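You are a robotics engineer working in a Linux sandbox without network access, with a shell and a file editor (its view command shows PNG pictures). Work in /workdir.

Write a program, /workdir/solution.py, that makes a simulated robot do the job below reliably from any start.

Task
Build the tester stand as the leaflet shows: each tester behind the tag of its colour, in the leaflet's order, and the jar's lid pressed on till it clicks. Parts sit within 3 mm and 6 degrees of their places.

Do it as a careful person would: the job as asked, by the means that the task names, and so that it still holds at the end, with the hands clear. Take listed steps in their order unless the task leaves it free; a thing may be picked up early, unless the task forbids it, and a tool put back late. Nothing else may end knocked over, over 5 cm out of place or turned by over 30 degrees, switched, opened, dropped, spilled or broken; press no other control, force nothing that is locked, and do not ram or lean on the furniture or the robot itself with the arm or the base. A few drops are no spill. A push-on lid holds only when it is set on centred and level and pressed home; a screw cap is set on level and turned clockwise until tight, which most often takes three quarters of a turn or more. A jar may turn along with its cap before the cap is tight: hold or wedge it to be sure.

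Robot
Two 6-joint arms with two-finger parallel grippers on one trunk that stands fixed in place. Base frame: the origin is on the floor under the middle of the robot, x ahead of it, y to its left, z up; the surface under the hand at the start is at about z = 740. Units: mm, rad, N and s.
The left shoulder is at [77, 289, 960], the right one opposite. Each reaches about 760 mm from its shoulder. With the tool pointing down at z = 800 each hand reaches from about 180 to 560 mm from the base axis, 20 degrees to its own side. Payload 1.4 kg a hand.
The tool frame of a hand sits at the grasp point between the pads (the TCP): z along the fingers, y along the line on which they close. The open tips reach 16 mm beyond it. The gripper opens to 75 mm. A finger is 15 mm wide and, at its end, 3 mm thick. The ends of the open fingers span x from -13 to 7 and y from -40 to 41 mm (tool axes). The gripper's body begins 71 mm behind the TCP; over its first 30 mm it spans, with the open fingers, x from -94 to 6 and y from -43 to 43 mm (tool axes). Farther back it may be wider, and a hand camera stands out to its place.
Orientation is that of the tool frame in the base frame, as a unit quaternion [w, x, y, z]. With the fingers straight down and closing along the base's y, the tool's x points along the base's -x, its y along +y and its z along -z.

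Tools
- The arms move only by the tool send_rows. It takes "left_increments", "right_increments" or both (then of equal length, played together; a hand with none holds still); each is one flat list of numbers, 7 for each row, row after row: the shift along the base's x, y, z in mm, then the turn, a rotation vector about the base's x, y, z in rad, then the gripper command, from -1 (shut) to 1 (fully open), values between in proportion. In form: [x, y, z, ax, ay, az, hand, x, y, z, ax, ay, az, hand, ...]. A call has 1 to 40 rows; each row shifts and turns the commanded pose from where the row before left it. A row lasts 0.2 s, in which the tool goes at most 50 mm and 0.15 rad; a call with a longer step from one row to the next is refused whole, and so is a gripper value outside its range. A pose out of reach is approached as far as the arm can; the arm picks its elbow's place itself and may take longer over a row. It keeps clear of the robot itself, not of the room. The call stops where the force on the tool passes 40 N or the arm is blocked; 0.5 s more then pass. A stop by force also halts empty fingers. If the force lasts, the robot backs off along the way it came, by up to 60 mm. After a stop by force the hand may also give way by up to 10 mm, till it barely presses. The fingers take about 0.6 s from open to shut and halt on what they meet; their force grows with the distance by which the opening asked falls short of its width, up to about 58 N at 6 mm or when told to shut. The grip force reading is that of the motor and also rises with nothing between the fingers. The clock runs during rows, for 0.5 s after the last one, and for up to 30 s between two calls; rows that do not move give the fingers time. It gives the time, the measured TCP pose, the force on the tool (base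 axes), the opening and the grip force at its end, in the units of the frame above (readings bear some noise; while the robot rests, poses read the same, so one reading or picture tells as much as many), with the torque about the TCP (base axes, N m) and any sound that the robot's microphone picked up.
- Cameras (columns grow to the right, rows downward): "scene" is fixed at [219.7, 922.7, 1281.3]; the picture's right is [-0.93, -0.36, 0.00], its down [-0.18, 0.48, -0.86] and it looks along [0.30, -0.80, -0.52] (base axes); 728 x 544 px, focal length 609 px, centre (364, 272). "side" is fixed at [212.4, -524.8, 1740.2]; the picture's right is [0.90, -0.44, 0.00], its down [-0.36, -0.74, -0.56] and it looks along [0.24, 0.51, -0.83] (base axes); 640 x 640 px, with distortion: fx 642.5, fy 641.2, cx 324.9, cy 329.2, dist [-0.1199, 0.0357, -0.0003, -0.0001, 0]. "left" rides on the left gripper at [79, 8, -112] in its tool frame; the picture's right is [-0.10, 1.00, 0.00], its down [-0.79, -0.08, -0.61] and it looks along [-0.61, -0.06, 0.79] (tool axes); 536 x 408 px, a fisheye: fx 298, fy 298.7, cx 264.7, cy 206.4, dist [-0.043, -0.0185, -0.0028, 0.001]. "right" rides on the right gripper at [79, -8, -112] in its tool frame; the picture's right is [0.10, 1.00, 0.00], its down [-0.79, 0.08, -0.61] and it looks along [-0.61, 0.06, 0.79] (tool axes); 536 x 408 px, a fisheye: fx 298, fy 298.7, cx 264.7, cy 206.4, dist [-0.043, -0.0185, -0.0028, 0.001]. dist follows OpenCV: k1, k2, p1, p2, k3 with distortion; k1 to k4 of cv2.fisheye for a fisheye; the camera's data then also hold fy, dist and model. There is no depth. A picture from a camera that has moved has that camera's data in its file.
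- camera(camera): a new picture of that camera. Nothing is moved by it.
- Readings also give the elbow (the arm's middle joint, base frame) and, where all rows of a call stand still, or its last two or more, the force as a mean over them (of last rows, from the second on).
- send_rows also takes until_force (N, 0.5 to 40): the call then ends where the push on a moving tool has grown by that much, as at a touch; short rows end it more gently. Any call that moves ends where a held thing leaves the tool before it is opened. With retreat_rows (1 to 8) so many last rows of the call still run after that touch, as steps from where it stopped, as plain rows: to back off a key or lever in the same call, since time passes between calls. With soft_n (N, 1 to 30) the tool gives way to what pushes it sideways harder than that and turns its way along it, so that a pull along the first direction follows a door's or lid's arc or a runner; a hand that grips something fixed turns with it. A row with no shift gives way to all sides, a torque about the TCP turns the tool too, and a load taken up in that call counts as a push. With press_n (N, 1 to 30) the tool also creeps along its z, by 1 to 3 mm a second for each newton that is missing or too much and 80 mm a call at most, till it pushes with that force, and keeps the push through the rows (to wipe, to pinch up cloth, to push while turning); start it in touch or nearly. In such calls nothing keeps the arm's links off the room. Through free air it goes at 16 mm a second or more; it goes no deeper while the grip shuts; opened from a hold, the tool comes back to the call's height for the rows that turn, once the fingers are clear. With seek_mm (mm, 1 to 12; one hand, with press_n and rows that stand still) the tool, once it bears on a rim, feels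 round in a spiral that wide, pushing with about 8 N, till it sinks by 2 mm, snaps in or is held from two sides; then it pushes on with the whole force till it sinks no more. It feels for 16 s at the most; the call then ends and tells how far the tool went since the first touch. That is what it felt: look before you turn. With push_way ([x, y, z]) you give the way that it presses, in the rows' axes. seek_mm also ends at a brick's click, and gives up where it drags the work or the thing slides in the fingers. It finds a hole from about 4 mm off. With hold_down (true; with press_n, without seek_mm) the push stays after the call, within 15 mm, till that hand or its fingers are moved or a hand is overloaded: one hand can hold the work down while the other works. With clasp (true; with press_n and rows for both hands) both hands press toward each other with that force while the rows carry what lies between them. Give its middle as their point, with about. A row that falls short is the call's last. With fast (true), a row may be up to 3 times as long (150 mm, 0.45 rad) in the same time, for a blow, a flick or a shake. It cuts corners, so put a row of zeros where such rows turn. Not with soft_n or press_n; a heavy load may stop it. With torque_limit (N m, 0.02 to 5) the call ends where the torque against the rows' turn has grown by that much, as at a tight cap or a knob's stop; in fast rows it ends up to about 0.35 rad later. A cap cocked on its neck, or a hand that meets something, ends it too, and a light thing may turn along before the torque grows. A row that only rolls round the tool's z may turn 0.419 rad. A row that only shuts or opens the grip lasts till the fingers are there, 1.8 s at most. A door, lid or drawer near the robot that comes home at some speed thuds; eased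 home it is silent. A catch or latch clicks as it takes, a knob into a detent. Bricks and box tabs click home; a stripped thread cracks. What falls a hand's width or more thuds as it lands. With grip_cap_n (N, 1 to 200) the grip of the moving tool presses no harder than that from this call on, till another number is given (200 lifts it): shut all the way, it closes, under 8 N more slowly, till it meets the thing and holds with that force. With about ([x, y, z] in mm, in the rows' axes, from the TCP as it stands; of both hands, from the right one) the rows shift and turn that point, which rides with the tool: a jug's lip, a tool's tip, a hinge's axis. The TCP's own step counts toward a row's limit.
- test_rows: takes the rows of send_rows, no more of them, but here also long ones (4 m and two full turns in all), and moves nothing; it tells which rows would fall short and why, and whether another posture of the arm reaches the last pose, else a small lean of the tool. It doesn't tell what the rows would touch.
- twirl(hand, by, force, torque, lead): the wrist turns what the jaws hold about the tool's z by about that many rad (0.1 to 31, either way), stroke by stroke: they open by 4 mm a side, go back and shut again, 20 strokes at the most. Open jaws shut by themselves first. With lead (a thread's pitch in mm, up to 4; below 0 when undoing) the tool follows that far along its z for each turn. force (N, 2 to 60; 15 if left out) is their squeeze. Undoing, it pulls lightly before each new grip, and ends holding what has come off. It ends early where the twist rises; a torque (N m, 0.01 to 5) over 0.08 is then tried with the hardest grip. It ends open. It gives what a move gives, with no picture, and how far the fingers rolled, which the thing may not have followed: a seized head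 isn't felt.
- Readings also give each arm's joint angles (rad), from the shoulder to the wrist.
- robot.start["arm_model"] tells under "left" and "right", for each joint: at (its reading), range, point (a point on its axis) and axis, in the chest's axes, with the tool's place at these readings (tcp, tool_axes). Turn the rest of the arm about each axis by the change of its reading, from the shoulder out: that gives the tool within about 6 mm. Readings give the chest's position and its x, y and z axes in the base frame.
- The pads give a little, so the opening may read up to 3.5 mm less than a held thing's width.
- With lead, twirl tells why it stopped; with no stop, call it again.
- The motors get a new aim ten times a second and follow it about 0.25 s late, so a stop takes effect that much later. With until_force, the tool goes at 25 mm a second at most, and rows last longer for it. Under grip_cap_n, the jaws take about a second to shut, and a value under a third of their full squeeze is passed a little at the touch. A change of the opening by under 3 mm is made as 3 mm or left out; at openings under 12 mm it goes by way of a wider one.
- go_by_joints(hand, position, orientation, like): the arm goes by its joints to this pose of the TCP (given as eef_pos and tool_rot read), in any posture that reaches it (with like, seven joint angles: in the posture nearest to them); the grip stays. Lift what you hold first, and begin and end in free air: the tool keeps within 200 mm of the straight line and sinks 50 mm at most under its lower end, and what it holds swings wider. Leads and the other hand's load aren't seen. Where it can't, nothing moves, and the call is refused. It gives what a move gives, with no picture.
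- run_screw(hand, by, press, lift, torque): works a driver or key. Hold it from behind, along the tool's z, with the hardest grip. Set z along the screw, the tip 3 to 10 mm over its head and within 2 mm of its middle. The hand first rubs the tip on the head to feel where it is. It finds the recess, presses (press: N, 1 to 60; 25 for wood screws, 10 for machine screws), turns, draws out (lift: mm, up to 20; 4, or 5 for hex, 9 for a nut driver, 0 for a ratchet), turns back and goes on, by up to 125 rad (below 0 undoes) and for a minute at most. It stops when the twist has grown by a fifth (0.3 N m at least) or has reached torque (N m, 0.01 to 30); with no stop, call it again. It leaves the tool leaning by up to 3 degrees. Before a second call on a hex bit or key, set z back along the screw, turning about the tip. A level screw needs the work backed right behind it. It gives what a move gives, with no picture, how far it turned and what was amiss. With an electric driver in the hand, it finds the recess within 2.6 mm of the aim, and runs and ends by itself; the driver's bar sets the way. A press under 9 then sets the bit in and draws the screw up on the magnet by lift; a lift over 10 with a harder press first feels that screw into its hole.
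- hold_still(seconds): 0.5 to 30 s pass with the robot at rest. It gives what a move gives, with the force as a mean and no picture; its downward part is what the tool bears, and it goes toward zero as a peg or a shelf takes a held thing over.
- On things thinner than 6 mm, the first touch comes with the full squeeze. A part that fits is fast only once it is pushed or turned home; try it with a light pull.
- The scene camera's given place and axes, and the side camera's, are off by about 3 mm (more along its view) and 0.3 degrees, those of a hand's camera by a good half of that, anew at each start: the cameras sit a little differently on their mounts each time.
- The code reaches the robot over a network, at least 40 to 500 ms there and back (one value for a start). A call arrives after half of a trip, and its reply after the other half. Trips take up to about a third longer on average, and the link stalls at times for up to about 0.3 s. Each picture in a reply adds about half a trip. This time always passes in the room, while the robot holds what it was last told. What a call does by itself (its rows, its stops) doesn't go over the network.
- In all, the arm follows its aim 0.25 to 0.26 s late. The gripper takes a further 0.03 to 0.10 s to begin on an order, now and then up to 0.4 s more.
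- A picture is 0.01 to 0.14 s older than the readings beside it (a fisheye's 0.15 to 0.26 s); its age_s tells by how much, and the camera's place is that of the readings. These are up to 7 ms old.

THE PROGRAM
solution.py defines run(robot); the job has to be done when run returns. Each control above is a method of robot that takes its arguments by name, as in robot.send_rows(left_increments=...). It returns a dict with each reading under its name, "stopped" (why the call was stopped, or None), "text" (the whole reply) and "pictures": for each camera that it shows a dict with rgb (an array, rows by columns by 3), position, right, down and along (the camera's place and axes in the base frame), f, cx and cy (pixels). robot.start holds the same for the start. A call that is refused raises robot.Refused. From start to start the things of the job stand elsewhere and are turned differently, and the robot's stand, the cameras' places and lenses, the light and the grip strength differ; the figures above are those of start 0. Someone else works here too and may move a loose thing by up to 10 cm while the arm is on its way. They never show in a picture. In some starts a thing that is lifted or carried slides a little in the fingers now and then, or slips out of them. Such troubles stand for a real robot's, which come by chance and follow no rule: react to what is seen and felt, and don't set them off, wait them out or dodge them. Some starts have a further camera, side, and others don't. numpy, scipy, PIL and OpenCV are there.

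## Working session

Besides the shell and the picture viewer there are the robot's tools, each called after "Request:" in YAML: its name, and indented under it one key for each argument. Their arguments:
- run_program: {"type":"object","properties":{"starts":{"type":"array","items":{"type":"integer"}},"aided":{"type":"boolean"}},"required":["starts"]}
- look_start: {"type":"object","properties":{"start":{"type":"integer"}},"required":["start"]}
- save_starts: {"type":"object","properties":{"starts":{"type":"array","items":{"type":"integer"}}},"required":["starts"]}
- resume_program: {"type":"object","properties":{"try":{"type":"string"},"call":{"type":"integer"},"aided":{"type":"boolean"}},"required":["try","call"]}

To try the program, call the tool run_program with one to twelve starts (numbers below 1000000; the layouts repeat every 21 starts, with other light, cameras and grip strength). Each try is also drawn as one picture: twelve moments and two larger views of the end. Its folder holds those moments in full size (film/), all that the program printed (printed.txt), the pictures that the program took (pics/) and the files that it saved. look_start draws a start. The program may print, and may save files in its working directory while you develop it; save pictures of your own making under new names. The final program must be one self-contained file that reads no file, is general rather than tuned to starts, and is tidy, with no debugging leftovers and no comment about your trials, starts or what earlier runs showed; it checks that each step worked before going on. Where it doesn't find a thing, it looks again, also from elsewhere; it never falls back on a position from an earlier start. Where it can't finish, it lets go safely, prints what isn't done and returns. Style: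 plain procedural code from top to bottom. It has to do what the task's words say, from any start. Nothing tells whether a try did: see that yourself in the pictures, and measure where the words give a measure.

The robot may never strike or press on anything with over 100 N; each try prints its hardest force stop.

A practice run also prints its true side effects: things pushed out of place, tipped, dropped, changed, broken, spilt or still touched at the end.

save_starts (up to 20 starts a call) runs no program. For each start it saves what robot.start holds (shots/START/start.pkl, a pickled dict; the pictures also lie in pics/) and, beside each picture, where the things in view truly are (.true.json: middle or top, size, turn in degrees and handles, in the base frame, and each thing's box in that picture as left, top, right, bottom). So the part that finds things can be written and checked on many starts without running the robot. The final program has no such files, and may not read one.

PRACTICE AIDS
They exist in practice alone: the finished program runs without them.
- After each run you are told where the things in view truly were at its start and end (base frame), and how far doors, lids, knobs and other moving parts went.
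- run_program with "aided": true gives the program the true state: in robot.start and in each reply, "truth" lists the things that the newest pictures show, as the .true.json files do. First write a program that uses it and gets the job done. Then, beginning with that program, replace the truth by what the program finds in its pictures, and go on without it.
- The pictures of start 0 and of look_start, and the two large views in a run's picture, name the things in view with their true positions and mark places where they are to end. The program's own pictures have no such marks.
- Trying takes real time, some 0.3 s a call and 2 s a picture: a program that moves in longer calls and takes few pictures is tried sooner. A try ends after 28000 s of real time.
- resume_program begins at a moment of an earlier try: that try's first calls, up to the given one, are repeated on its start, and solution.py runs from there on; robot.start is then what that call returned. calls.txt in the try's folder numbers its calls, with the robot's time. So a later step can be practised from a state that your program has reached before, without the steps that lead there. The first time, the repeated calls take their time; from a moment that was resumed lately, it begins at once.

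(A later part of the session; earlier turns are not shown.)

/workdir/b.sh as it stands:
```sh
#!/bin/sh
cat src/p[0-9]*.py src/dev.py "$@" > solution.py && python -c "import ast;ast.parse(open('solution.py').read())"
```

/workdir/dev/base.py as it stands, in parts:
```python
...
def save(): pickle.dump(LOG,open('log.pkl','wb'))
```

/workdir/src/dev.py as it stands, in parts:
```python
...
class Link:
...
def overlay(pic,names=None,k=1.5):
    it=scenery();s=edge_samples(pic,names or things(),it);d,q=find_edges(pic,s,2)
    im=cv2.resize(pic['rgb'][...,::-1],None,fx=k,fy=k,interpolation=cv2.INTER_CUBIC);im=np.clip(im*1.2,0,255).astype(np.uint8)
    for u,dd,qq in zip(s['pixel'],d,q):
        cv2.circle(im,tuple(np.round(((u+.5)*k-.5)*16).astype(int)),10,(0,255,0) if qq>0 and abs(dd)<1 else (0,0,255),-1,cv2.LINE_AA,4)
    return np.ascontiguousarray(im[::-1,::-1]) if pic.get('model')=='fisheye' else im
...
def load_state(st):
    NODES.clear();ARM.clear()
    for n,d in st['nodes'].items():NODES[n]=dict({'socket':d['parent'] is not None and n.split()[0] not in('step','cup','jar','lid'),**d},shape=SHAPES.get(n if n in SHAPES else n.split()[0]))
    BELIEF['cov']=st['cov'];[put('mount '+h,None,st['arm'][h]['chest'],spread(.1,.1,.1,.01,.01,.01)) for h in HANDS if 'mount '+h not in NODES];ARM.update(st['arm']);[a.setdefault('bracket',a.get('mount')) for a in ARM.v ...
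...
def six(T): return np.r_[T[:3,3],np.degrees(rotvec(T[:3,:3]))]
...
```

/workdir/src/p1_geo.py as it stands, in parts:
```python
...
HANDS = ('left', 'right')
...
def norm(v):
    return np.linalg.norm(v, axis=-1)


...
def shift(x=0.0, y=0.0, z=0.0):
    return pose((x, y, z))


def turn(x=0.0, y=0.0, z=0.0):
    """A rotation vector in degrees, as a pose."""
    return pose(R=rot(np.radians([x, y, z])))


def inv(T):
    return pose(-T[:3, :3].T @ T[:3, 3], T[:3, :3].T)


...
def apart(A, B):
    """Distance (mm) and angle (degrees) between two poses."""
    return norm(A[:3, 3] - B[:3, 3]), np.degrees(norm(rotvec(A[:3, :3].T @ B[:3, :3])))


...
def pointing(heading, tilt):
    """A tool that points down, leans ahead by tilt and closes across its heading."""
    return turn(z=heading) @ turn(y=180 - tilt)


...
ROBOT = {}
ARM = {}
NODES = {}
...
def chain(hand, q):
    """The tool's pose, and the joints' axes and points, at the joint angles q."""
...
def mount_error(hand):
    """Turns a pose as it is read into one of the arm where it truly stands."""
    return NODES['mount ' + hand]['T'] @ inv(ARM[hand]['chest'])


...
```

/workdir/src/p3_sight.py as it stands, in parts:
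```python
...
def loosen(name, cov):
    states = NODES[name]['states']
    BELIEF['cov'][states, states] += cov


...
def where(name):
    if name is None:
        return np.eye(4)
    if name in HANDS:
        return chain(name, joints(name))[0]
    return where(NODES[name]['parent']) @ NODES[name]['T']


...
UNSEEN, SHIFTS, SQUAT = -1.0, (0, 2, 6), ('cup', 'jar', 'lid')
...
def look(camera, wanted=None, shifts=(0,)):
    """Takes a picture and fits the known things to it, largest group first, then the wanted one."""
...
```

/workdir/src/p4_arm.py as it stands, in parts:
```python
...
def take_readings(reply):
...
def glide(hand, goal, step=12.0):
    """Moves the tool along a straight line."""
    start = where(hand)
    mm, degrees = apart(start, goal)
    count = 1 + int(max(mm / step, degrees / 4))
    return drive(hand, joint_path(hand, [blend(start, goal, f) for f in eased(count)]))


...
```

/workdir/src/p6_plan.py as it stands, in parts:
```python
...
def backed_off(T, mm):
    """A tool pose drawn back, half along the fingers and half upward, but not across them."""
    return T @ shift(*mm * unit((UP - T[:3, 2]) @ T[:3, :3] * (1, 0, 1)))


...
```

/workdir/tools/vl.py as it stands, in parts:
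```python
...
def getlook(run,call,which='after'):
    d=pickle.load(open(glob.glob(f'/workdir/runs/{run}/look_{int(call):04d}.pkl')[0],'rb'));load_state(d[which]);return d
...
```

```bash
cd /workdir && cat src/dev.py | sed -n 1,113p | head -120; sed -n 1,40p tools/vl.py
```

```text
# ---------------------------------------------------------------- dev only
import pickle,time,os,json
np.set_printoptions(precision=2,suppress=True,linewidth=200)
DEV=dict(calls=0,pics=0,t0=time.time())
class Link:
    def __init__(s,robot): s.r=robot;s.start=robot.start;s.Refused=robot.Refused
    def __getattr__(s,k):
        def f(**kw):
            DEV['calls']+=1;r=getattr(s.r,k)(**kw)
            if 'truth' in r:DEV['truth']=r['truth']
            if k!='camera' and (r.get('stopped') or 'short' in r['text']):log('!!',r['stopped'],[l for l in r['text'].split('\n') if 'short' in l])
            if k!='camera':[log('KEY',x,r[x]) for x in r if not any(w in x for w in('left','right','chest')) and x not in('t','stopped','text','pictures','truth','stops so far')]
            if k=='camera' and 'heard' in r:log('SOUND',r['heard'])
            return r
        return f
def log(*a):
    with open('log.txt','a') as f:print('[%d %ds]'%(DEV['calls'],time.time()-DEV['t0']),*a,file=f)
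def overlay(pic,names=None,k=1.5):
    it=scenery();s=edge_samples(pic,names or things(),it);d,q=find_edges(pic,s,2)
    im=cv2.resize(pic['rgb'][...,::-1],None,fx=k,fy=k,interpolation=cv2.INTER_CUBIC);im=np.clip(im*1.2,0,255).astype(np.uint8)
    for u,dd,qq in zip(s['pixel'],d,q):
        cv2.circle(im,tuple(np.round(((u+.5)*k-.5)*16).astype(int)),10,(0,255,0) if qq>0 and abs(dd)<1 else (0,0,255),-1,cv2.LINE_AA,4)
    return np.ascontiguousarray(im[::-1,::-1]) if pic.get('model')=='fisheye' else im
def state():
    return dict(nodes={n:{k:v for k,v in d.items() if k!='shape'} for n,d in NODES.items()},cov=BELIEF['cov'],arm=ARM,robot={k:v for k,v in ROBOT.items() if k not in('link','reply')},calls=DEV['calls'])
def load_state(st):
    NODES.clear();ARM.clear()
    for n,d in st['nodes'].items():NODES[n]=dict({'socket':d['parent'] is not None and n.split()[0] not in('step','cup','jar','lid'),**d},shape=SHAPES.get(n if n in SHAPES else n.split()[0]))
    BELIEF['cov']=st['cov'];[put('mount '+h,None,st['arm'][h]['chest'],spread(.1,.1,.1,.01,.01,.01)) for h in HANDS if 'mount '+h not in NODES];ARM.update(st['arm']);[a.setdefault('bracket',a.get('mount')) for a in ARM.values()];ROBOT.update(st['robot']);DEV['calls']=st['calls']
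def checkpoint(tag):
    pickle.dump(state(),open('ck_%s.pkl'%tag.replace(' ','_'),'wb'));log('== checkpoint',tag,'call',DEV['calls'])
_look=look
def look(camera,*wanted,**kw):
    before=pickle.dumps(state());t=time.process_time();pic=_look(camera,*wanted,**kw)
    pickle.dump(dict(before=pickle.loads(before),after=state(),pic={k:v for k,v in pic.items() if isinstance(k,str)},wanted=wanted,truth=DEV.get('truth')),open('look_%04d.pkl'%DEV['calls'],'wb'))
    log('look',camera,{str(k):round(float(v),2) for k,v in pic['share'].items()},'%.1fs'%(time.process_time()-t))
    return pic
def six(T): return np.r_[T[:3,3],np.degrees(rotvec(T[:3,:3]))]
def from_truth(tr):
    P=lambda t:shift(*t['centre'][:2],t['foot_top_z'][0])@turn(z=t['yaw'])
    g=lambda n:[P(t) for t in tr if n in t['name']]
    declare_things()
    for n,T in (('plinth',g('plinth')[0]),('left tray',g('name board')[0]@shift(z=-8)),('right tray',g('red tester')[0]@shift(z=-8))):
        put(n,None,T,on_surface(1,1));NODES[n]['lost']=False
    for n,T in zip(('step 1','step 2'),sorted(g('wooden'),key=lambda T:T[0,3])):
        par='left tray' if T[2,3]>743 else None;put(n,par,inv(where(par))@T,on_surface(1,1));NODES[n]['lost']=False
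def true_error(name):
    tr=DEV.get('truth') or [];P=lambda t:shift(*t['centre'][:2],t['foot_top_z'][0])@turn(z=t['yaw'])
    pl=[P(t) for t in tr if 'plinth' in t['name']]
    if not pl:return None
    c=[(norm(np.array(t['centre'])[:2]-where(name)[:2,3])+abs(t['foot_top_z'][0]-where(name)[2,3]),k) for k,t in enumerate(tr) if all(w in t['name'] or w.isdigit() for w in name.split())]
    if not c:return None
    t=tr[min(c)[1]];return six(inv(pl[0]@inv(where('plinth'))@ideal_seat(name))@P(t))[[0,1,2,5]],t['tilt']
_send=send
def send(hand,commands,grips=None,**kw):
    a=ARM[hand];q0=a['read'].copy();r=_send(hand,commands,grips,**kw)
    with open('sends.pkl','ab') as f:pickle.dump(dict(call=DEV['calls'],hand=hand,q0=q0,cmd=np.array(commands),q1=a['read'].copy(),held=held(hand),by=sys._getframe(2).f_code.co_name,force=ROBOT['reply'][hand+'_contact_force']),f)
    return r
import sys
def resume(robot,path):
    ROBOT['link']=Link(robot);load_state(pickle.load(open('/workdir/runs/'+path,'rb')));ROBOT['reply']=robot.start
def report():
    tr=DEV['start truth'] or [];P=lambda t:shift(*t['centre'][:2],t['foot_top_z'][0])@turn(z=t['yaw'])
    o=[]
    for n,key,T in (('plinth','plinth',np.eye(4)),('left tray','name board',shift(z=8)),('right tray','red tester',shift(z=8)),('step 1','wooden',np.eye(4)),('step 2','wooden',np.eye(4))):
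        c=[apart(where(n)@T,P(t)) for t in tr if key in t['name']]
        o.append(n[:2]+(' %d/%d'%min(c) if c and not NODES[n]['lost'] else ' --'))
    for n in ('cup','jar','lid'):o.append('%s %s %s'%(n,(NODES[n]['parent'] or 'T')[0],'--' if NODES[n]['lost'] else NODES[n]['T'][:2,3].round().astype(int).tolist()))
    log('FOUND',' | '.join(o))
_build,_survey,_bring,_run=build,survey,bring_plinth,run
def build(hand,name):_build(hand,name);checkpoint(name)
def survey():_survey();report();checkpoint('found')
def bring_plinth():_bring();checkpoint('dragged')
def run(robot):
    DEV['start truth']=robot.start.get('truth')
    try:_run(Link(robot));log('END')
    except Exception:
        import traceback;log('CRASH',traceback.format_exc());print('crash')
def go_on(robot,path,first):
    resume(robot,path);names=list(BASES)
    try:
        for name,hand,_,_ in build_order()[names.index(first):]:build(hand,name)
        inspect();print('built')
    except Trouble as e:log('GAVE UP',e);print('gave up',e)
    withdraw()
DROP={}
_aim=aim
def aim(hand,name):
    if DROP.get(name):
        k=DROP[name].pop(0);path=route(hand,tool_for(name,entry_pose(name,ENTRY[kind_of(name)][3]+18)))[1][:k]
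        drive(hand,path);hang(name,None);NODES[name]['lost']=True;g=ARM[hand]['grip']=min(1,(ARM[hand]['hold']+14)/37.5-1)
        send(hand,[ARM[hand]['aim']]*3,[g,g,g]);checkpoint(name+' dropped');raise Trouble('DROPPED '+name)
    return _aim(hand,name)
def true_pose(name):
    c=[t for t in DEV.get('truth') or [] if all(w in t['name'] or w.isdigit() for w in name.split())];m=apply(where(name),middle_of(name))
    if not c:return None
    t=min(c,key=lambda t:norm(t['centre']-m));return (m-t['centre']).round(1),t['tilt'],t['yaw']
_find=find
def find(name):
    s=NODES[name]['seen'];_find(name)
    if s:log('REFOUND',name,not NODES[name]['lost'],apply(where(name),middle_of(name)).round(),np.degrees(np.arccos(where(name)[2,2])).round(),yaw_of(where(name)).round(),true_pose(name));checkpoint(name+' refound')
def trial(robot,path,drops,names=None):
    resume(robot,path);DROP.update(drops)
    for name,hand,_,_ in build_order():
        if name in (names or drops):
            try:build(hand,name);print('built',name)
            except Trouble as e:
                log('GAVE UP',e);print('gave up',name,e);NODES[name]['seen']=False
                if held('left') or held('right') or name in FRAME:break
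            except Exception:
                import traceback;log('CRASH',traceback.format_exc());print('crash');break
# vl.py RUN call[:name[:zoom]] ...  -> viz/v.png ; raw crop beside overlay crop
exec(open('/workdir/tools/lib.py').read())
def getlook(run,call,which='after'):
    d=pickle.load(open(glob.glob(f'/workdir/runs/{run}/look_{int(call):04d}.pkl')[0],'rb'));load_state(d[which]);return d
def crop(pic,name,size=int(os.environ.get("S",420)),zoom=None,names=None):
    C=where(pic['node']);f=NODES[name]['shape'];px=project(pic,apply(inv(C)@where(name),f['skin']));c=(px.min(0)+px.max(0))/2
    w=zoom or max(50,(px.max(0)-px.min(0)).max()*1.5);k=size/w;o=c-w/2
    M=np.array([[k,0,-k*o[0]],[0,k,-k*o[1]]]);raw=cv2.warpAffine(pic['rgb'][...,::-1],M,(size,size),flags=cv2.INTER_CUBIC)
    raw=(255*(raw/255.)**.8).astype(np.uint8);im=raw.copy()
    s=edge_samples(pic,names or things(),scenery(),2);d,q=find_edges(pic,s,2)
    for u,dd,qq in zip(s['pixel'],d,q):cv2.circle(im,tuple(np.round((u-o)*k*16).astype(int)),16,(0,255,0) if qq>0 and abs(dd)<1 else (0,0,255),-1,cv2.LINE_AA,4)
    if pic.get('model')=='fisheye':raw,im=raw[::-1,::-1],im[::-1,::-1]
    return np.ascontiguousarray(np.vstack([raw,im]))
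if __name__=='__main__':
    ims=[]
    for a in sys.argv[2:]:
        a=a.split(':');d=getlook(sys.argv[1],a[0]);name=(a[1] if len(a)>1 and a[1] else d['wanted'][0]).replace('_',' ')
        im=crop(dict(d['pic']),name,zoom=float(a[2]) if len(a)>2 else None);cv2.putText(im,a[0],(4,16),0,.55,(255,255,255));ims.append(im)
    cv2.imwrite('/workdir/viz/v.png',np.hstack(ims))
```

```bash
cd /workdir && cat > tools/t61.py <<'E'
exec(open('/workdir/tools/vl.py').read().split("if __name__")[0])
run=sys.argv[1]
for c in sys.argv[2:]:
  for w in('before','after'):
    d=getlook(run,c,w);name=d['wanted'][0];h=d['pic']['node'].split()[1]
    print(c,w,'hand in part',six(inv(where(name))@where(h))[:3].round(1),'part in parent',six(NODES[name]['T']).round(1),'parent',six(where(NODES[name]['parent'])).round(1)[[0,1,5]],'jerr',np.degrees(NODES[h]['T']).round(1))
E
python tools/t61.py 042_start52 166 169 174; python tools/t61.py 042_start61 197 202 207 216 218 223; S=330 python tools/vl.py 042_start52 166:board:400 169:board:400 174:board:400
```

```text
166 before hand in part [-0.  -3.9 98.3] part in parent [-0.1  0.1  7.8  0.2  0.1 -0. ] parent [580.1 430.1 -87.4] jerr [-0.2  0.1  0.1 -3.7 -0.6  0.6]
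166 after hand in part [  0.7   4.9 104.8] part in parent [-0.1  0.   7.8  0.2  0.1  0. ] parent [580.1 430.1 -87.4] jerr [-0.1 -0.9 -1.7 -4.3 -0.7  0.7]
169 before hand in part [ 1.3 -2.5 70.5] part in parent [-0.1  0.   7.8  0.2  0.1  0. ] parent [580.1 430.1 -87.4] jerr [-0.1 -0.9 -1.7 -4.3 -0.7  0.7]
169 after hand in part [ -5.8 -20.8  65. ] part in parent [-0.1  0.1  7.9 -0.1  0.4 -0.2] parent [580.1 430.1 -87.4] jerr [-0.9 -1.5  0.8 -2.3 -0.1 -0.8]
174 before hand in part [ -1.4 -12.3  58.2] part in parent [-0.1  0.1  7.9 -0.1  0.4 -0.2] parent [580.1 430.1 -87.4] jerr [-0.9 -1.5  0.8 -2.3 -0.1 -0.8]
174 after hand in part [ -2.1 -12.8  62.5] part in parent [-0.1  0.4  8.  -3.   1.  -0.9] parent [580.1 430.1 -87.4] jerr [-0.9 -1.9  0.6 -2.8 -0.3 -0. ]
197 before hand in part [-0.9 -4.9 98.8] part in parent [-0.   0.   7.6  0.1 -0.  -0.1] parent [543.5 440.5 -87.2] jerr [ 0.1 -0.  -0.5 -3.   0.7 -0.7]
197 after hand in part [ -1.7   9.1 115. ] part in parent [-0.  -0.   7.6  0.1 -0.  -0.1] parent [543.3 440.5 -87.3] jerr [ 0.1 -0.7 -2.4 -3.5  0.5 -0.7]
202 before hand in part [-1.4 -2.5 77.7] part in parent [-0.  -0.   7.6  0.1 -0.  -0.1] parent [543.3 440.5 -87.3] jerr [ 0.1 -0.7 -2.4 -3.5  0.5 -0.7]
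202 after hand in part [  1.7 -19.2  59.8] part in parent [-0.  -0.   7.6  0.1 -0.  -0.1] parent [543.4 440.5 -87.3] jerr [ 0.2 -0.4  1.  -3.3  0.6 -0.8]
207 before hand in part [  1.3 -16.2  57.6] part in parent [-0.  -0.   7.6  0.1 -0.  -0.1] parent [543.4 440.5 -87.3] jerr [ 0.2 -0.4  1.  -3.3  0.6 -0.8]
207 after hand in part [ -1.2 -17.8  58.4] part in parent [-0.   0.3  7.6 -2.8  0.  -0.2] parent [543.4 440.5 -87.3] jerr [-0.  -0.5  0.7 -3.5  0.8 -0.8]
216 before hand in part [ 18.1  -3.6 101.7] part in parent [-0.   0.3  7.6 -2.8  0.  -0.2] parent [543.4 440.5 -87.3] jerr [-0.  -0.5  0.7 -3.5  0.8 -0.8]
216 after hand in part [ 13.6   2.2 106.5] part in parent [-0.2 -0.7  7.5 -3.7  3.  -0.3] parent [543.3 440.5 -87.3] jerr [ 0.1 -1.  -0.3 -3.7  0.6 -0.6]
218 before hand in part [15.2  0.5 89.3] part in parent [-0.2 -0.7  7.5 -3.7  3.  -0.3] parent [543.3 440.5 -87.3] jerr [ 0.1 -1.  -0.3 -3.7  0.6 -0.6]
218 after hand in part [16.1 -7.9 82.4] part in parent [ 0.1  1.4  7.6 -4.7  0.3  0.5] parent [543.3 440.5 -87.3] jerr [-0.2 -0.7  0.4 -3.4  0.9 -1. ]
223 before hand in part [20.5 -0.6 43.6] part in parent [ 0.1  1.4  7.6 -4.7  0.3  0.5] parent [543.3 440.5 -87.3] jerr [-0.2 -0.7  0.4 -3.4  0.9 -1. ]
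223 after hand in part [23.5 -1.1 38.3] part in parent [-0.2  0.7  7.4 -4.   0.2 -0.2] parent [543.4 440.5 -87.3] jerr [ 0.1 -0.3  0.9 -3.6  0.8 -0.8]
```

View /workdir/viz/v.png

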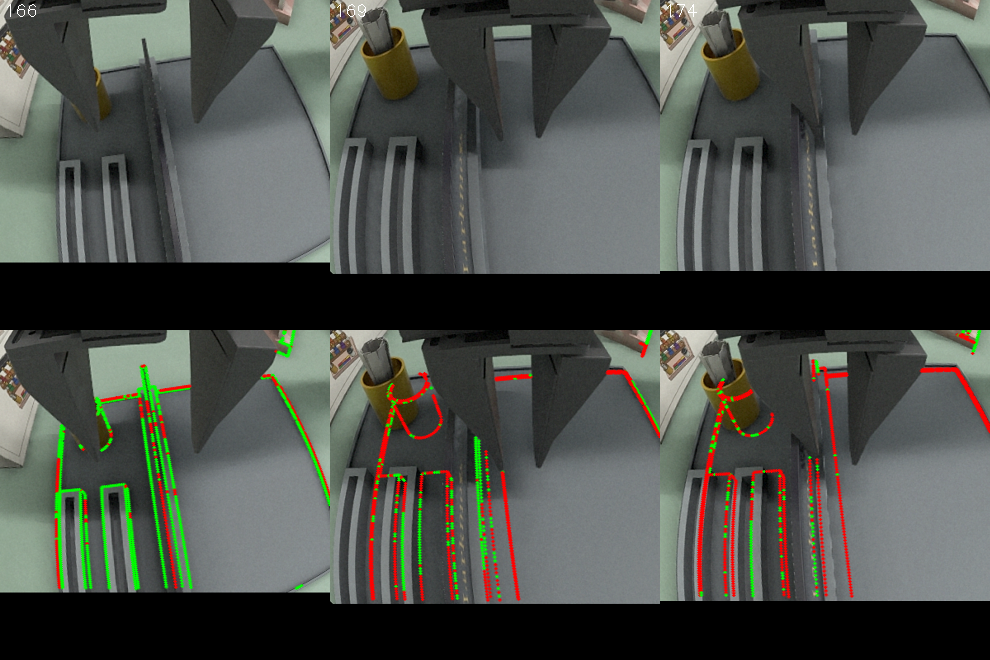

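```bash
cd /workdir && sed -n 160,178p runs/042_start52/calls.txt | cut -c1-160; ls runs/042_start52/pics | sed -n 1,6p; ls runs/042_start52/pics | wc -l; python - <<'E'
import json,glob,numpy as np
fs=sorted(glob.glob('/workdir/runs/042_start52/pics/*left.json'))
print(json.load(open(fs[3])))
for f in fs:
    d=json.load(open(f));p=np.array(d['position'])
    if p[0]>480 and p[1]>330: print(f.split('/')[-1],p,d.get('age_s'),d.get('t'))
E
```

```text
160 321.2 s camera
161 321.9 s camera
162 327.0 s send_rows
163 327.1 s camera
164 327.4 s camera
165 327.6 s camera
166 327.9 s camera
167 330.3 s send_rows
168 331.6 s send_rows
169 331.7 s camera
170 334.2 s send_rows
171 335.1 s send_rows
172 335.9 s send_rows
173 337.8 s send_rows
174 338.0 s camera
175 339.8 s send_rows
176 340.9 s send_rows
177 342.2 s send_rows
178 344.3 s send_rows
000_left.json
000_left.png
000_right.json
000_right.png
000_scene.json
000_scene.png
478
{'position': [391.7, 245.4, 814.3], 'right': [0.992, -0.1262, 0.006], 'down': [-0.0355, -0.2324, 0.972], 'along': [-0.1212, -0.9644, -0.235], 'f': 298.0, 'cx': 264.7, 'cy': 206.4, 'fy': 298.7, 'dist': [-0.043, -0.0185, -0.0028, 0.001], 'model': 'fisheye', 'age_s': 0.237}
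059_left.json [483.8 526.9 920. ] 0.23 None
064_left.json [497.6 527.9 897.6] 0.242 None
093_left.json [507.3 527.9 915.5] 0.231 None
096_left.json [515.8 527.7 891.8] 0.21 None
101_left.json [531.7 529.2 864.7] 0.23 None
159_left.json [528.7 528.7 902.1] 0.216 None
163_left.json [525.7 527.  875.5] 0.227 None
168_left.json [526.4 525.2 854.5] 0.222 None
191_left.json [580.  499.1 953.4] 0.232 None
192_left.json [579.3 499.  945.2] 0.22 None
193_left.json [580.3 498.8 945.5] 0.227 None
194_left.json [580.5 498.9 945.5] 0.234 None
197_left.json [575.4 498.8 912. ] 0.238 None
203_left.json [581.  494.8 905.5] 0.224 None
228_left.json [576.4 461.6 934.6] 0.224 None
229_left.json [577.7 462.1 934.4] 0.221 None
230_left.json [577.9 462.1 934.1] 0.219 None
233_left.json [570.8 459.6 894.1] 0.212 None
234_left.json [572.3 459.7 896.3] 0.219 None
235_left.json [572.3 459.8 896.4] 0.226 None
240_left.json [585.9 460.4 886.3] 0.212 None
241_left.json [586.6 460.3 885.3] 0.219 None
242_left.json [586.7 460.2 885.1] 0.216 None
683_left.json [513.3 337.9 906.9] 0.218 None
686_left.json [521.2 338.7 879.3] 0.234 None
687_left.json [521.2 338.7 879.1] 0.218 None
692_left.json [532.8 344.7 857. ] 0.241 None
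```

```bash
cd /workdir && cat > tools/vb.py <<'E'
# vb.py RUN call...: whole picture overlay before (top) and after (bottom)
exec(open('/workdir/tools/vl.py').read().split("if __name__")[0])
cols=[]
for c in sys.argv[2:]:
    col=[]
    for w in('before','after'):
        d=getlook(sys.argv[1],c,'after');arm={h:dict(a) for h,a in ARM.items()}
        d=getlook(sys.argv[1],c,w);ARM.update(arm)
        im=overlay(dict(d['pic']),k=float(os.environ.get('K',1.0)));cv2.putText(im,c+' '+w,(4,16),0,.55,(255,255,255));col.append(im)
    cols.append(np.vstack(col))
cv2.imwrite('/workdir/viz/v.png',np.hstack(cols))
E
python tools/vb.py 042_start52 166 169
```

```text
(no output)
```

View /workdir/viz/v.png

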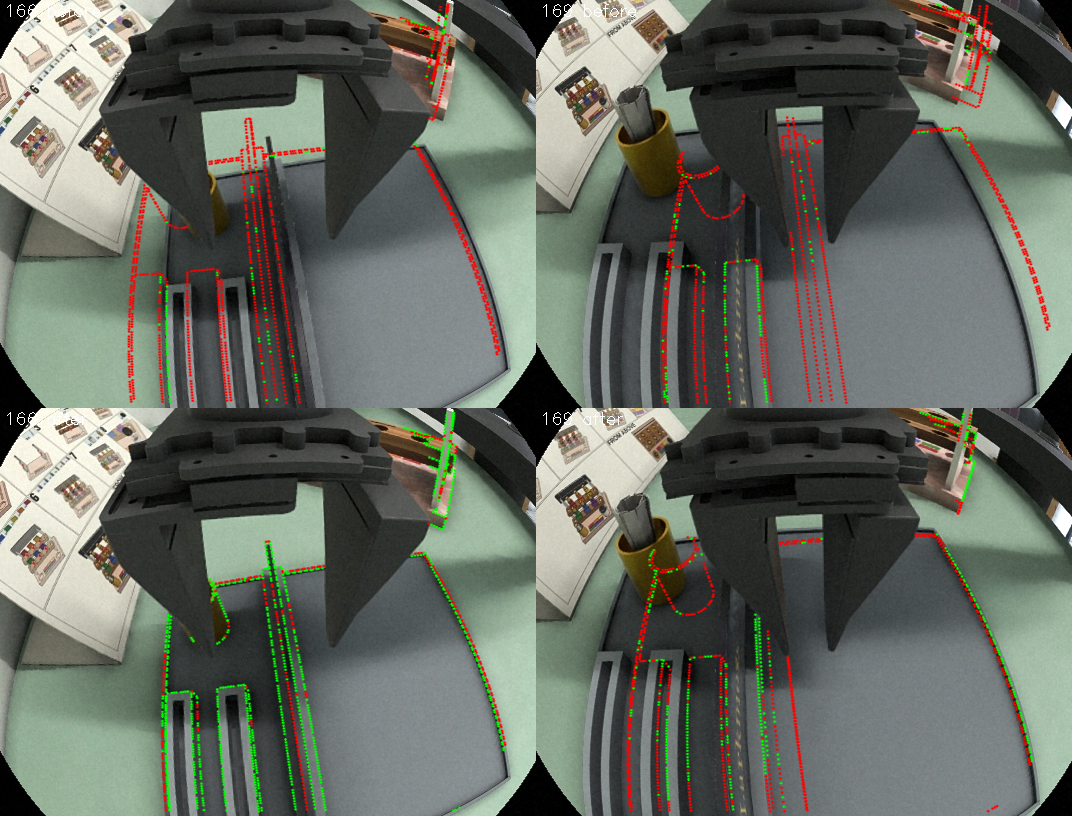

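```bash
cd /workdir && cat > tools/t62.py <<'E'
exec(open('/workdir/tools/vl.py').read().split("if __name__")[0])
run=sys.argv[1]
for c in sys.argv[2:]:
    d=getlook(run,c,'after');h=d['pic']['node'].split()[1];a=ARM[h]
    print(c,'pose',six(a['pose']).round(1),'read',a['read'].round(3),'miss',np.round(apart(chain(h,a['read'])[0],mount_error(h)@a['pose']),2),'cmd',six(a['command']).round(1),'sag',(a['sag']*1000).round())
E
python tools/t62.py 042_start52 166 169 174; python tools/t62.py 042_start61 197 202 207 216 218 223; sed -n 120,174p src/p1_geo.py; python tools/vb.py 042_start61 197 202
```

```text
166 pose [ 572.2  421.6  832.7 -125.9 -127.2   -0.1] read [-0.15  1.24  0.46  1.45  1.58 -1.71] miss [0. 0.] cmd [ 576.3  423.2  843.2 -126.6 -127.7   -3.3] sag [ 4. -6.  1. -6.  1.  3.]
169 pose [ 563.2  420.8  800.1 -124.8 -126.5    2.6] read [-0.15  1.23  0.62  1.34  1.58 -1.7 ] miss [0. 0.] cmd [ 564.2  421.6  799.3 -124.  -127.1    2.4] sag [ 4. -4. -5.  0.  1.  3.]
174 pose [ 571.3  416.7  793.4 -124.2 -127.8    1.8] read [-0.14  1.29  0.51  1.37  1.58 -1.68] miss [0. 0.] cmd [ 582.8  410.5  775.3 -126.  -128.3   -0.2] sag [ 5. -2.  1. -6. -0.  3.]
197 pose [543.  438.1 844.3 122.4 130.  -10. ] read [-0.22  1.17  0.55  1.51  1.49 -1.73] miss [0. 0.] cmd [543.2 443.  843.4 122.6 130.2  -9.4] sag [-3. -4. -3. -5.  1. -4.]
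202 pose [ 529.2  436.7  806.8 -122.5 -130.9   13.1] read [-0.22  1.14  0.76  1.36  1.49 -1.73] miss [0. 0.] cmd [ 530.7  440.8  801.8 -121.7 -130.8   13. ] sag [-3.  2. -9.  0.  0. -4.]
207 pose [ 532.5  436.9  804.3 -122.5 -131.2   11.7] read [-0.22  1.14  0.77  1.34  1.5  -1.72] miss [0. 0.] cmd [546.9 440.4 785.9 122.4 130.1  -8.6] sag [ -3.   8. -15.  -6.  -3.  -4.]
216 pose [549.4 418.8 840.6 123.1 129.5  -9.4] read [-0.18  1.18  0.55  1.49  1.49 -1.7 ] miss [0. 0.] cmd [551.5 420.2 840.3 122.8 129.3  -9.4] sag [ -3.   6. -17.  -2.  -2.  -2.]
218 pose [ 546.4  418.3  823.5 -121.8 -128.7    8.1] read [-0.16  1.21  0.57  1.47  1.55 -1.67] miss [0. 0.] cmd [ 547.1  417.1  805.2 -121.2 -127.9    9.1] sag [ -2.  12. -17.  -3.  -3.  -2.]
223 pose [ 550.9  414.4  784.3 -122.4 -130.9   11.4] read [-0.17  1.27  0.59  1.39  1.5  -1.67] miss [0. 0.] cmd [ 550.8  412.3  775.6 -122.  -130.8   12.9] sag [ -2.  16. -23.   3.  -3.  -3.]
    else:
        r = np.minimum(side / np.maximum(P[..., 2], 1e-3), 1.3)
    uv = P[..., :2] * (r * radial(pic, r) / side)[..., None]
    return uv * [pic['f'], pic.get('fy', pic['f'])] + [pic['cx'] - 0.5, pic['cy'] - 0.5]


def sight_line(pic, pixels):
    uv = (pixels - [pic['cx'] - 0.5, pic['cy'] - 0.5]) / [pic['f'], pic.get('fy', pic['f'])]
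    r = seen = norm(uv) + 1e-9
    for _ in range(8):
        r = np.minimum(seen / radial(pic, r), 1.5)
    angle = r if pic.get('model') == 'fisheye' else np.arctan(r)
    return np.concatenate([uv * (np.sin(angle) / seen)[..., None], np.cos(angle)[..., None]], -1)


# -------------------------------------------------------------- kinematics

ROBOT = {}
ARM = {}
NODES = {}
JOINTS = [0, 1, 3, 4, 5, 6]
STRAIGHT_ELBOW, ARM_LENGTH = 0.24, 516.0


def chain(hand, q):
    """The tool's pose, and the joints' axes and points, at the joint angles q."""
    arm = ARM[hand]
    T, axes, points = NODES['mount ' + hand]['T'], [], []
    for axis, point, angle in zip(arm['axis'], arm['point'], q - arm['at']):
        axes.append(T[:3, :3] @ axis)
        points.append(T[:3, :3] @ point + T[:3, 3])
        R = rot(axis * angle)
        T = T @ pose(point - R @ point, R)
    return T @ arm['tool'], np.array(axes), np.array(points)


def jacobian(hand, q, about=None):
    T, axes, points = chain(hand, q)
    about = T[:3, 3] if about is None else about
    return T, np.vstack([np.cross(axes, about - points).T, axes.T])


def mount_error(hand):
    """Turns a pose as it is read into one of the arm where it truly stands."""
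    return NODES['mount ' + hand]['T'] @ inv(ARM[hand]['chest'])


def joint_limits(hand):
    """The usable range. The elbow stays bent, as the hand strays where the arm is nearly straight."""
    error, (x, y, _) = NODES[hand]['T'], mount_error(hand)[:3, 3]
    low, high = ARM[hand]['range'] + [np.maximum(error, 0), np.minimum(error, 0)]
    low[2] = STRAIGHT_ELBOW + 2 * np.arccos(1 - (6 + max(0, x + 0.3 * abs(y))) / ARM_LENGTH)
    return low, high
```

View /workdir/viz/v.png

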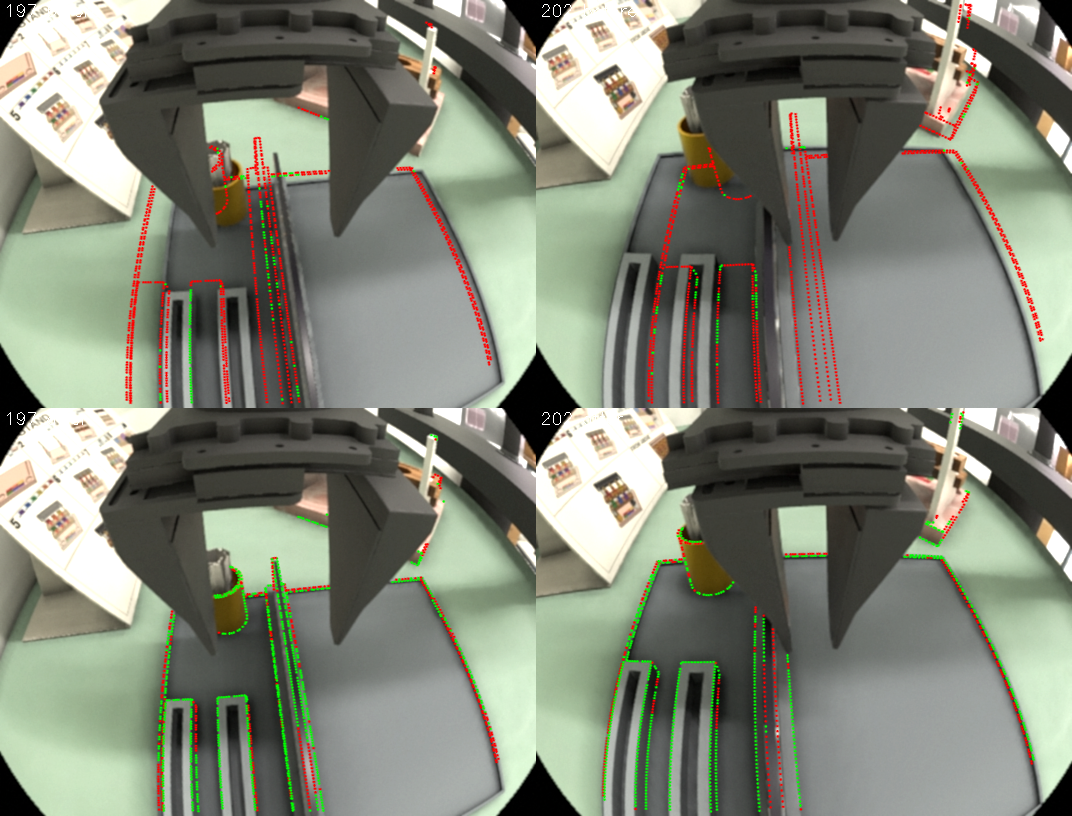

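```bash
cd /workdir && cat > tools/t63.py <<'E'
exec(open('/workdir/tools/vl.py').read().split("if __name__")[0])
rows=[]
for run in sorted(glob.glob('/workdir/runs/042_start*')):
    prev={}
    for f in sorted(glob.glob(run+'/look_*.pkl')):
        d=pickle.load(open(f,'rb'));cam=d['pic']['node'].split()[1]
        if cam not in HANDS: continue
        sh=d['pic']['share']
        if not sh or max(sh.values())<.7: continue
        st=d['after'];a=st['arm'][cam];e=st['nodes'][cam]['T'];e0=d['before']['nodes'][cam]['T'];m=st['nodes']['mount '+cam]['T'][:3,3]-a['chest'][:3,3]
        load_state(st);q=a['read']
        mv=chain(cam,q+e)[0][:3,3]-chain(cam,q+e0)[0][:3,3]
        rows.append((int(run[-2:]),int(f[-8:-4]),cam=='left',*q,*np.degrees(e),*m,*mv))
R=np.array(rows);np.save('/workdir/viz/elb.npy',R)
for lo,hi in ((0,.5),(.5,.55),(.55,.6),(.6,.65),(.65,.7),(.7,.75),(.75,.8),(.8,.9),(.9,1),(1,1.2),(1.2,1.5),(1.5,3)):
    k=(R[:,5]>=lo)&(R[:,5]<hi)
    if k.any():print(lo,hi,k.sum(),'e2',R[k,11].mean().round(2),R[k,11].std().round(2),'e1',R[k,10].mean().round(2),'move',np.percentile(norm(R[k,18:21]),[50,90,100]).round(1))
for r in R[R[:,5]<.8]:
    if r[2]: print(int(r[0]),int(r[1]),'elbow',r[5].round(2),'e',r[10:13].round(1),'mount',r[15:18].round(0),'mv',r[18:21].round(0))
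E
python tools/t63.py | head -90
```

```text
0 0.5 4 e2 1.66 2.52 e1 -1.84 move [15.1 21.7 21.8]
0.5 0.55 11 e2 1.7 2.19 e1 -1.1 move [ 2.7 11.3 17.9]
0.55 0.6 9 e2 0.97 1.58 e1 -0.59 move [ 3.5 14.1 27.1]
0.6 0.65 8 e2 0.68 1.14 e1 -0.35 move [ 1.  8. 20.]
0.65 0.7 9 e2 0.18 0.49 e1 -0.18 move [ 2.7  5.5 10.7]
0.7 0.75 11 e2 0.35 0.65 e1 -0.21 move [ 3.   7.8 10.2]
0.75 0.8 25 e2 0.27 0.45 e1 0.09 move [ 2.2  9.5 23.9]
0.8 0.9 71 e2 0.34 0.46 e1 -0.08 move [ 1.7  3.8 16.7]
0.9 1 87 e2 0.46 0.46 e1 -0.09 move [ 1.7  6.2 13.5]
1 1.2 198 e2 0.44 0.4 e1 -0.1 move [2.  5.6 9.6]
1.2 1.5 465 e2 0.37 0.41 e1 -0.04 move [ 1.6  5.1 21.1]
1.5 3 1428 e2 0.31 0.38 e1 -0.11 move [ 0.9  4.  18. ]
52 9 elbow 0.71 e [-0.5 -0.5 -1.5] mount [-6.  4. -0.] mv [8. 2. 6.]
52 42 elbow 0.72 e [-0.2  1.  -3.9] mount [-12.   6.   3.] mv [ 0. -1. -1.]
52 51 elbow 0.79 e [-0.4  1.2 -4.2] mount [-13.   5.   3.] mv [2. 1. 2.]
52 83 elbow 0.77 e [ 0.1  0.4 -3.6] mount [-13.   5.   4.] mv [-0. -0. -1.]
52 166 elbow 0.46 e [-0.9 -1.7 -4.3] mount [-13.   5.   3.] mv [11.  0. 18.]
52 169 elbow 0.62 e [-1.5  0.8 -2.3] mount [-13.   5.   3.] mv [-18.   6.  -6.]
52 174 elbow 0.51 e [-1.9  0.6 -2.8] mount [-13.   5.   3.] mv [3. 0. 5.]
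52 188 elbow 0.66 e [-0.4  1.1 -3.8] mount [-13.   5.   3.] mv [-1.  2.  1.]
52 193 elbow 0.72 e [-1.2  2.  -4.1] mount [-14.   6.   3.] mv [-6.  0. -2.]
52 197 elbow 0.48 e [-2.2  0.5 -5.6] mount [-14.   6.   2.] mv [14. -1. 16.]
52 202 elbow 0.59 e [-1.8  4.1 -5.2] mount [-14.   6.   3.] mv [-18.  -0. -20.]
52 209 elbow 0.45 e [-2.   4.9 -5.3] mount [-14.   6.   4.] mv [-2. -0. -2.]
52 220 elbow 0.55 e [-2.1  4.7 -6. ] mount [-14.   6.   4.] mv [ 3. -1.  2.]
52 223 elbow 0.62 e [-1.7  3.6 -5.5] mount [-14.   6.   4.] mv [1. 1. 1.]
52 233 elbow 0.55 e [-1.6  3.5 -5.4] mount [-14.   6.   4.] mv [-1. -1. -1.]
52 236 elbow 0.53 e [-1.7  3.6 -5.2] mount [-14.   6.   4.] mv [-0.  2.  1.]
52 246 elbow 0.47 e [-2.2  3.  -6.1] mount [-14.   6.   4.] mv [ 4. -3.  7.]
52 249 elbow 0.54 e [-1.8  4.6 -5.7] mount [-14.   6.   4.] mv [ -6.   1. -10.]
52 261 elbow 0.55 e [-2.   4.5 -5.8] mount [-14.   6.   4.] mv [1. 0. 2.]
52 632 elbow 0.68 e [-0.5  0.6 -3. ] mount [-15.   6.   4.] mv [-2.  1.  0.]
52 636 elbow 0.68 e [-0.5  0.8 -3. ] mount [-15.   6.   4.] mv [-0. -0. -1.]
52 641 elbow 0.58 e [-0.4  0.9 -3.1] mount [-15.   6.   4.] mv [-1.  1. -2.]
54 205 elbow 0.76 e [ 0.   0.3 -1.2] mount [-5.  9.  4.] mv [1. 0. 0.]
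54 566 elbow 0.79 e [ 0.1  0.2 -1.7] mount [-7.  8.  4.] mv [3. 2. 7.]
54 569 elbow 0.74 e [ 0.2  0.4 -1.4] mount [-7.  8.  4.] mv [-3.  6. -3.]
54 574 elbow 0.68 e [-0.   0.2 -1.3] mount [-7.  8.  4.] mv [ 2. -1.  4.]
55 283 elbow 0.53 e [ 0.1 -0.2 -0.4] mount [-0.  3.  2.] mv [ 1. -0.  2.]
55 286 elbow 0.58 e [ 0.1 -0.2 -0.4] mount [-0.  3.  2.] mv [-0.  3.  0.]
55 291 elbow 0.57 e [ 0.1 -0.2 -0.5] mount [-0.  3.  2.] mv [ 0.  0. -1.]
55 312 elbow 0.61 e [ 0.2 -0.1 -0.4] mount [-0.  3.  3.] mv [-0. -1. -0.]
56 252 elbow 0.62 e [ 0.1 -0.1  0.1] mount [  0. -13.   0.] mv [ 0. -1. -1.]
56 256 elbow 0.68 e [ 0.1 -0.2  0.2] mount [  0. -13.   0.] mv [-1.  3. -0.]
56 260 elbow 0.79 e [ 0.2 -0.2  0.2] mount [  0. -13.   0.] mv [-0. -0. -1.]
56 279 elbow 0.72 e [ 0.  -0.4  0.2] mount [  0. -13.   1.] mv [1. 0. 0.]
57 160 elbow 0.8 e [0.  0.  2.7] mount [13. -1. -0.] mv [ 1. -1.  1.]
58 11 elbow 0.79 e [0.4 0.2 2.2] mount [10. -1.  2.] mv [-9. -3. -4.]
58 237 elbow 0.76 e [-0.  -0.   2.7] mount [13.  1. -1.] mv [ 1. -0.  1.]
58 254 elbow 0.78 e [-0.1  0.4  2.7] mount [13.  1. -1.] mv [1. 1. 0.]
58 267 elbow 0.79 e [-0.   0.3  2.7] mount [13.  2. -1.] mv [ 0.  0. -0.]
59 59 elbow 0.78 e [ 0.   0.7 -0.9] mount [-0. -5.  1.] mv [ 1.  2. -3.]
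59 204 elbow 0.59 e [ 0.2 -0.3 -0.2] mount [ 1. -4.  2.] mv [ 2. -0.  1.]
59 207 elbow 0.68 e [ 0.3 -0.4 -0. ] mount [ 1. -4.  2.] mv [-0. -0. -0.]
59 212 elbow 0.78 e [ 0.3 -0.4 -0. ] mount [ 1. -4.  2.] mv [ 0. -0. -0.]
59 612 elbow 0.73 e [ 0.1 -0.  -0.8] mount [-1. -3.  3.] mv [3. 3. 7.]
59 615 elbow 0.75 e [ 0.5  0.  -0.7] mount [-1. -3.  3.] mv [-1.  1. -3.]
59 620 elbow 0.78 e [ 0.5 -0.1 -0.7] mount [-0. -3.  3.] mv [0. 0. 0.]
61 54 elbow 0.75 e [-0.3  0.2 -3.6] mount [-16.  -2.  -3.] mv [ 2. -3.  3.]
61 197 elbow 0.55 e [-0.7 -2.4 -3.5] mount [-16.  -1.   1.] mv [11.  1. 14.]
61 202 elbow 0.76 e [-0.4  1.  -3.3] mount [-16.  -1.   2.] mv [-16.  -4. -17.]
61 207 elbow 0.77 e [-0.5  0.7 -3.5] mount [-16.  -1.   2.] mv [1. 3. 2.]
61 216 elbow 0.55 e [-1.  -0.3 -3.7] mount [-16.  -1.   2.] mv [ 6. -1.  9.]
61 218 elbow 0.57 e [-0.7  0.4 -3.4] mount [-16.  -1.   3.] mv [-5.  3. -5.]
61 223 elbow 0.59 e [-0.3  0.9 -3.6] mount [-16.  -1.   3.] mv [-2. -3. -6.]
61 258 elbow 0.79 e [ 0.2 -0.1 -3.4] mount [-16.  -1.   3.] mv [-1. -2. -0.]
61 600 elbow 0.79 e [ 0.2 -0.2 -3.6] mount [-17.  -1.   3.] mv [1. 2. 2.]
61 603 elbow 0.8 e [ 0.4 -0.2 -3.5] mount [-17.  -1.   3.] mv [-1.  1. -2.]
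61 608 elbow 0.8 e [ 0.4 -0.3 -3.5] mount [-17.  -1.   3.] mv [ 0. -0.  0.]
62 15 elbow 0.74 e [-0.2  0.1  0.4] mount [-2.  1.  0.] mv [-2. -1.  1.]
62 190 elbow 0.5 e [-0.3  0.3 -0. ] mount [-1.  1.  0.] mv [ 1. -1.  3.]
62 194 elbow 0.64 e [-0.2  0.3  0. ] mount [-1.  1.  0.] mv [-0.  0. -1.]
62 199 elbow 0.75 e [-0.1  0.1  0.2] mount [-1.  1.  0.] mv [-0.  2.  0.]
62 205 elbow 0.63 e [0.1 0.2 0.2] mount [-1.  1.  0.] mv [-1. -2. -2.]
62 208 elbow 0.74 e [0.1 0.3 0.1] mount [-1.  1. -0.] mv [-0.  0. -1.]
62 219 elbow 0.62 e [0.  0.3 0.1] mount [-1.  1. -0.] mv [0. 0. 0.]
63 10 elbow 0.65 e [-0.4 -0.2 -1.8] mount [-11.  -2.  -1.] mv [9. 2. 5.]
63 290 elbow 0.51 e [-0.5  0.9 -2.9] mount [-13.   3.   2.] mv [-2. -2. -0.]
63 293 elbow 0.53 e [-0.6  1.  -3. ] mount [-13.   3.   2.] mv [-0.  0. -0.]
63 297 elbow 0.53 e [-0.6  1.2 -3.1] mount [-13.   3.   2.] mv [-1.  2. -0.]
63 302 elbow 0.72 e [-0.4  0.7 -3.3] mount [-13.   2.   3.] mv [ 3. -0.  1.]
63 315 elbow 0.7 e [-0.   0.1 -3. ] mount [-13.   2.   3.] mv [-0. -1. -1.]
```

```bash
cd /workdir && python - <<'E'
import cv2,numpy as np,json
ims=[]
for n in (191,192,193,194,197,203):
    im=cv2.imread(f'runs/042_start52/pics/{n:03d}_left.png')[::-1,::-1][60:408,40:400].copy();cv2.putText(im,str(n),(4,16),0,.55,(0,255,255));ims.append(im)
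    d=json.load(open(f'runs/042_start52/pics/{n:03d}_left.json'));print(n,d['position'],d['along'],d['right'])
cv2.imwrite('viz/v.png',np.vstack([np.hstack(ims[:3]),np.hstack(ims[3:])]))
E
```

```text
191 [580.0, 499.1, 953.4] [-0.0543, -0.5967, -0.8006] [0.9962, -0.0874, -0.0025]
192 [579.3, 499.0, 945.2] [-0.0714, -0.5992, -0.7973] [0.9959, -0.0878, -0.0231]
193 [580.3, 498.8, 945.5] [-0.065, -0.5983, -0.7986] [0.996, -0.0877, -0.0153]
194 [580.5, 498.9, 945.5] [-0.0634, -0.5981, -0.799] [0.996, -0.0877, -0.0133]
197 [575.4, 498.8, 912.0] [-0.0907, -0.6028, -0.7927] [0.9952, -0.084, -0.0501]
203 [581.0, 494.8, 905.5] [-0.0723, -0.6038, -0.7939] [0.9969, -0.0689, -0.0383]
```

View /workdir/viz/v.png

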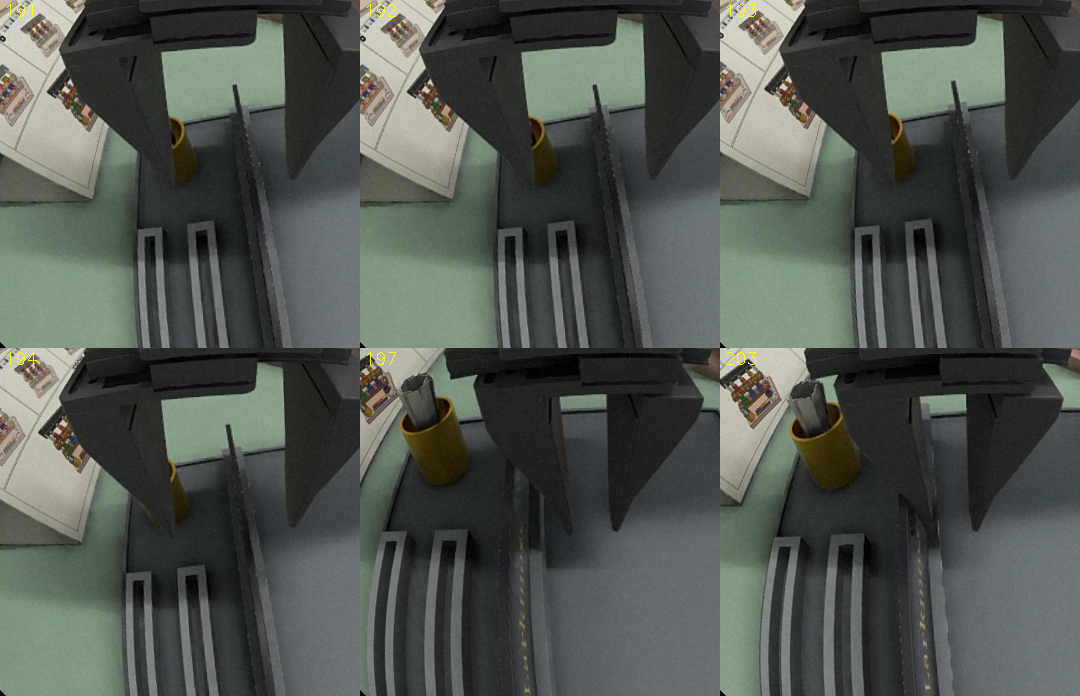

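```bash
cd /workdir && cat > dev/xr.py <<'E'
def run(robot):
    ROBOT['link']=Link(robot);load_state(pickle.load(open('/workdir/runs/042_start52/look_0166.pkl','rb'))['after']);take_readings(robot.start)
    def rep(tag):
        loosen('left',np.eye(6)*0.012**2);p=look('left','board',SHIFTS);r=robot.hold_still(seconds=0.5);take_readings(r)
        print(tag,'read',six(ARM['left']['pose'])[:3].round(1),'true',six(inv(where('board'))@where('left'))[:3].round(1),'err',(where('left')[:3,3]-ARM['left']['pose'][:3,3]).round(1),'q',np.array(r['left_joint angles'])[[1,3,4]],ARM['left']['read'][1:4].round(3),round(p['share']['left tray'],2))
    for k in range(4):rep('rest')
    G=where('board')@shift(z=48)@pointing(0,0)
    G=min([where('board')@turn(z=h)@shift(z=48)@pointing(0,0) for h in (0,180)],key=lambda T:apart(T,where('left'))[1])
    for z in (50,45,40,35,55,80,55):
        glide('left',backed_off(G,z));rep(z);rep(z)
E
./b.sh dev/xr.py
```

```text
(no output)
```

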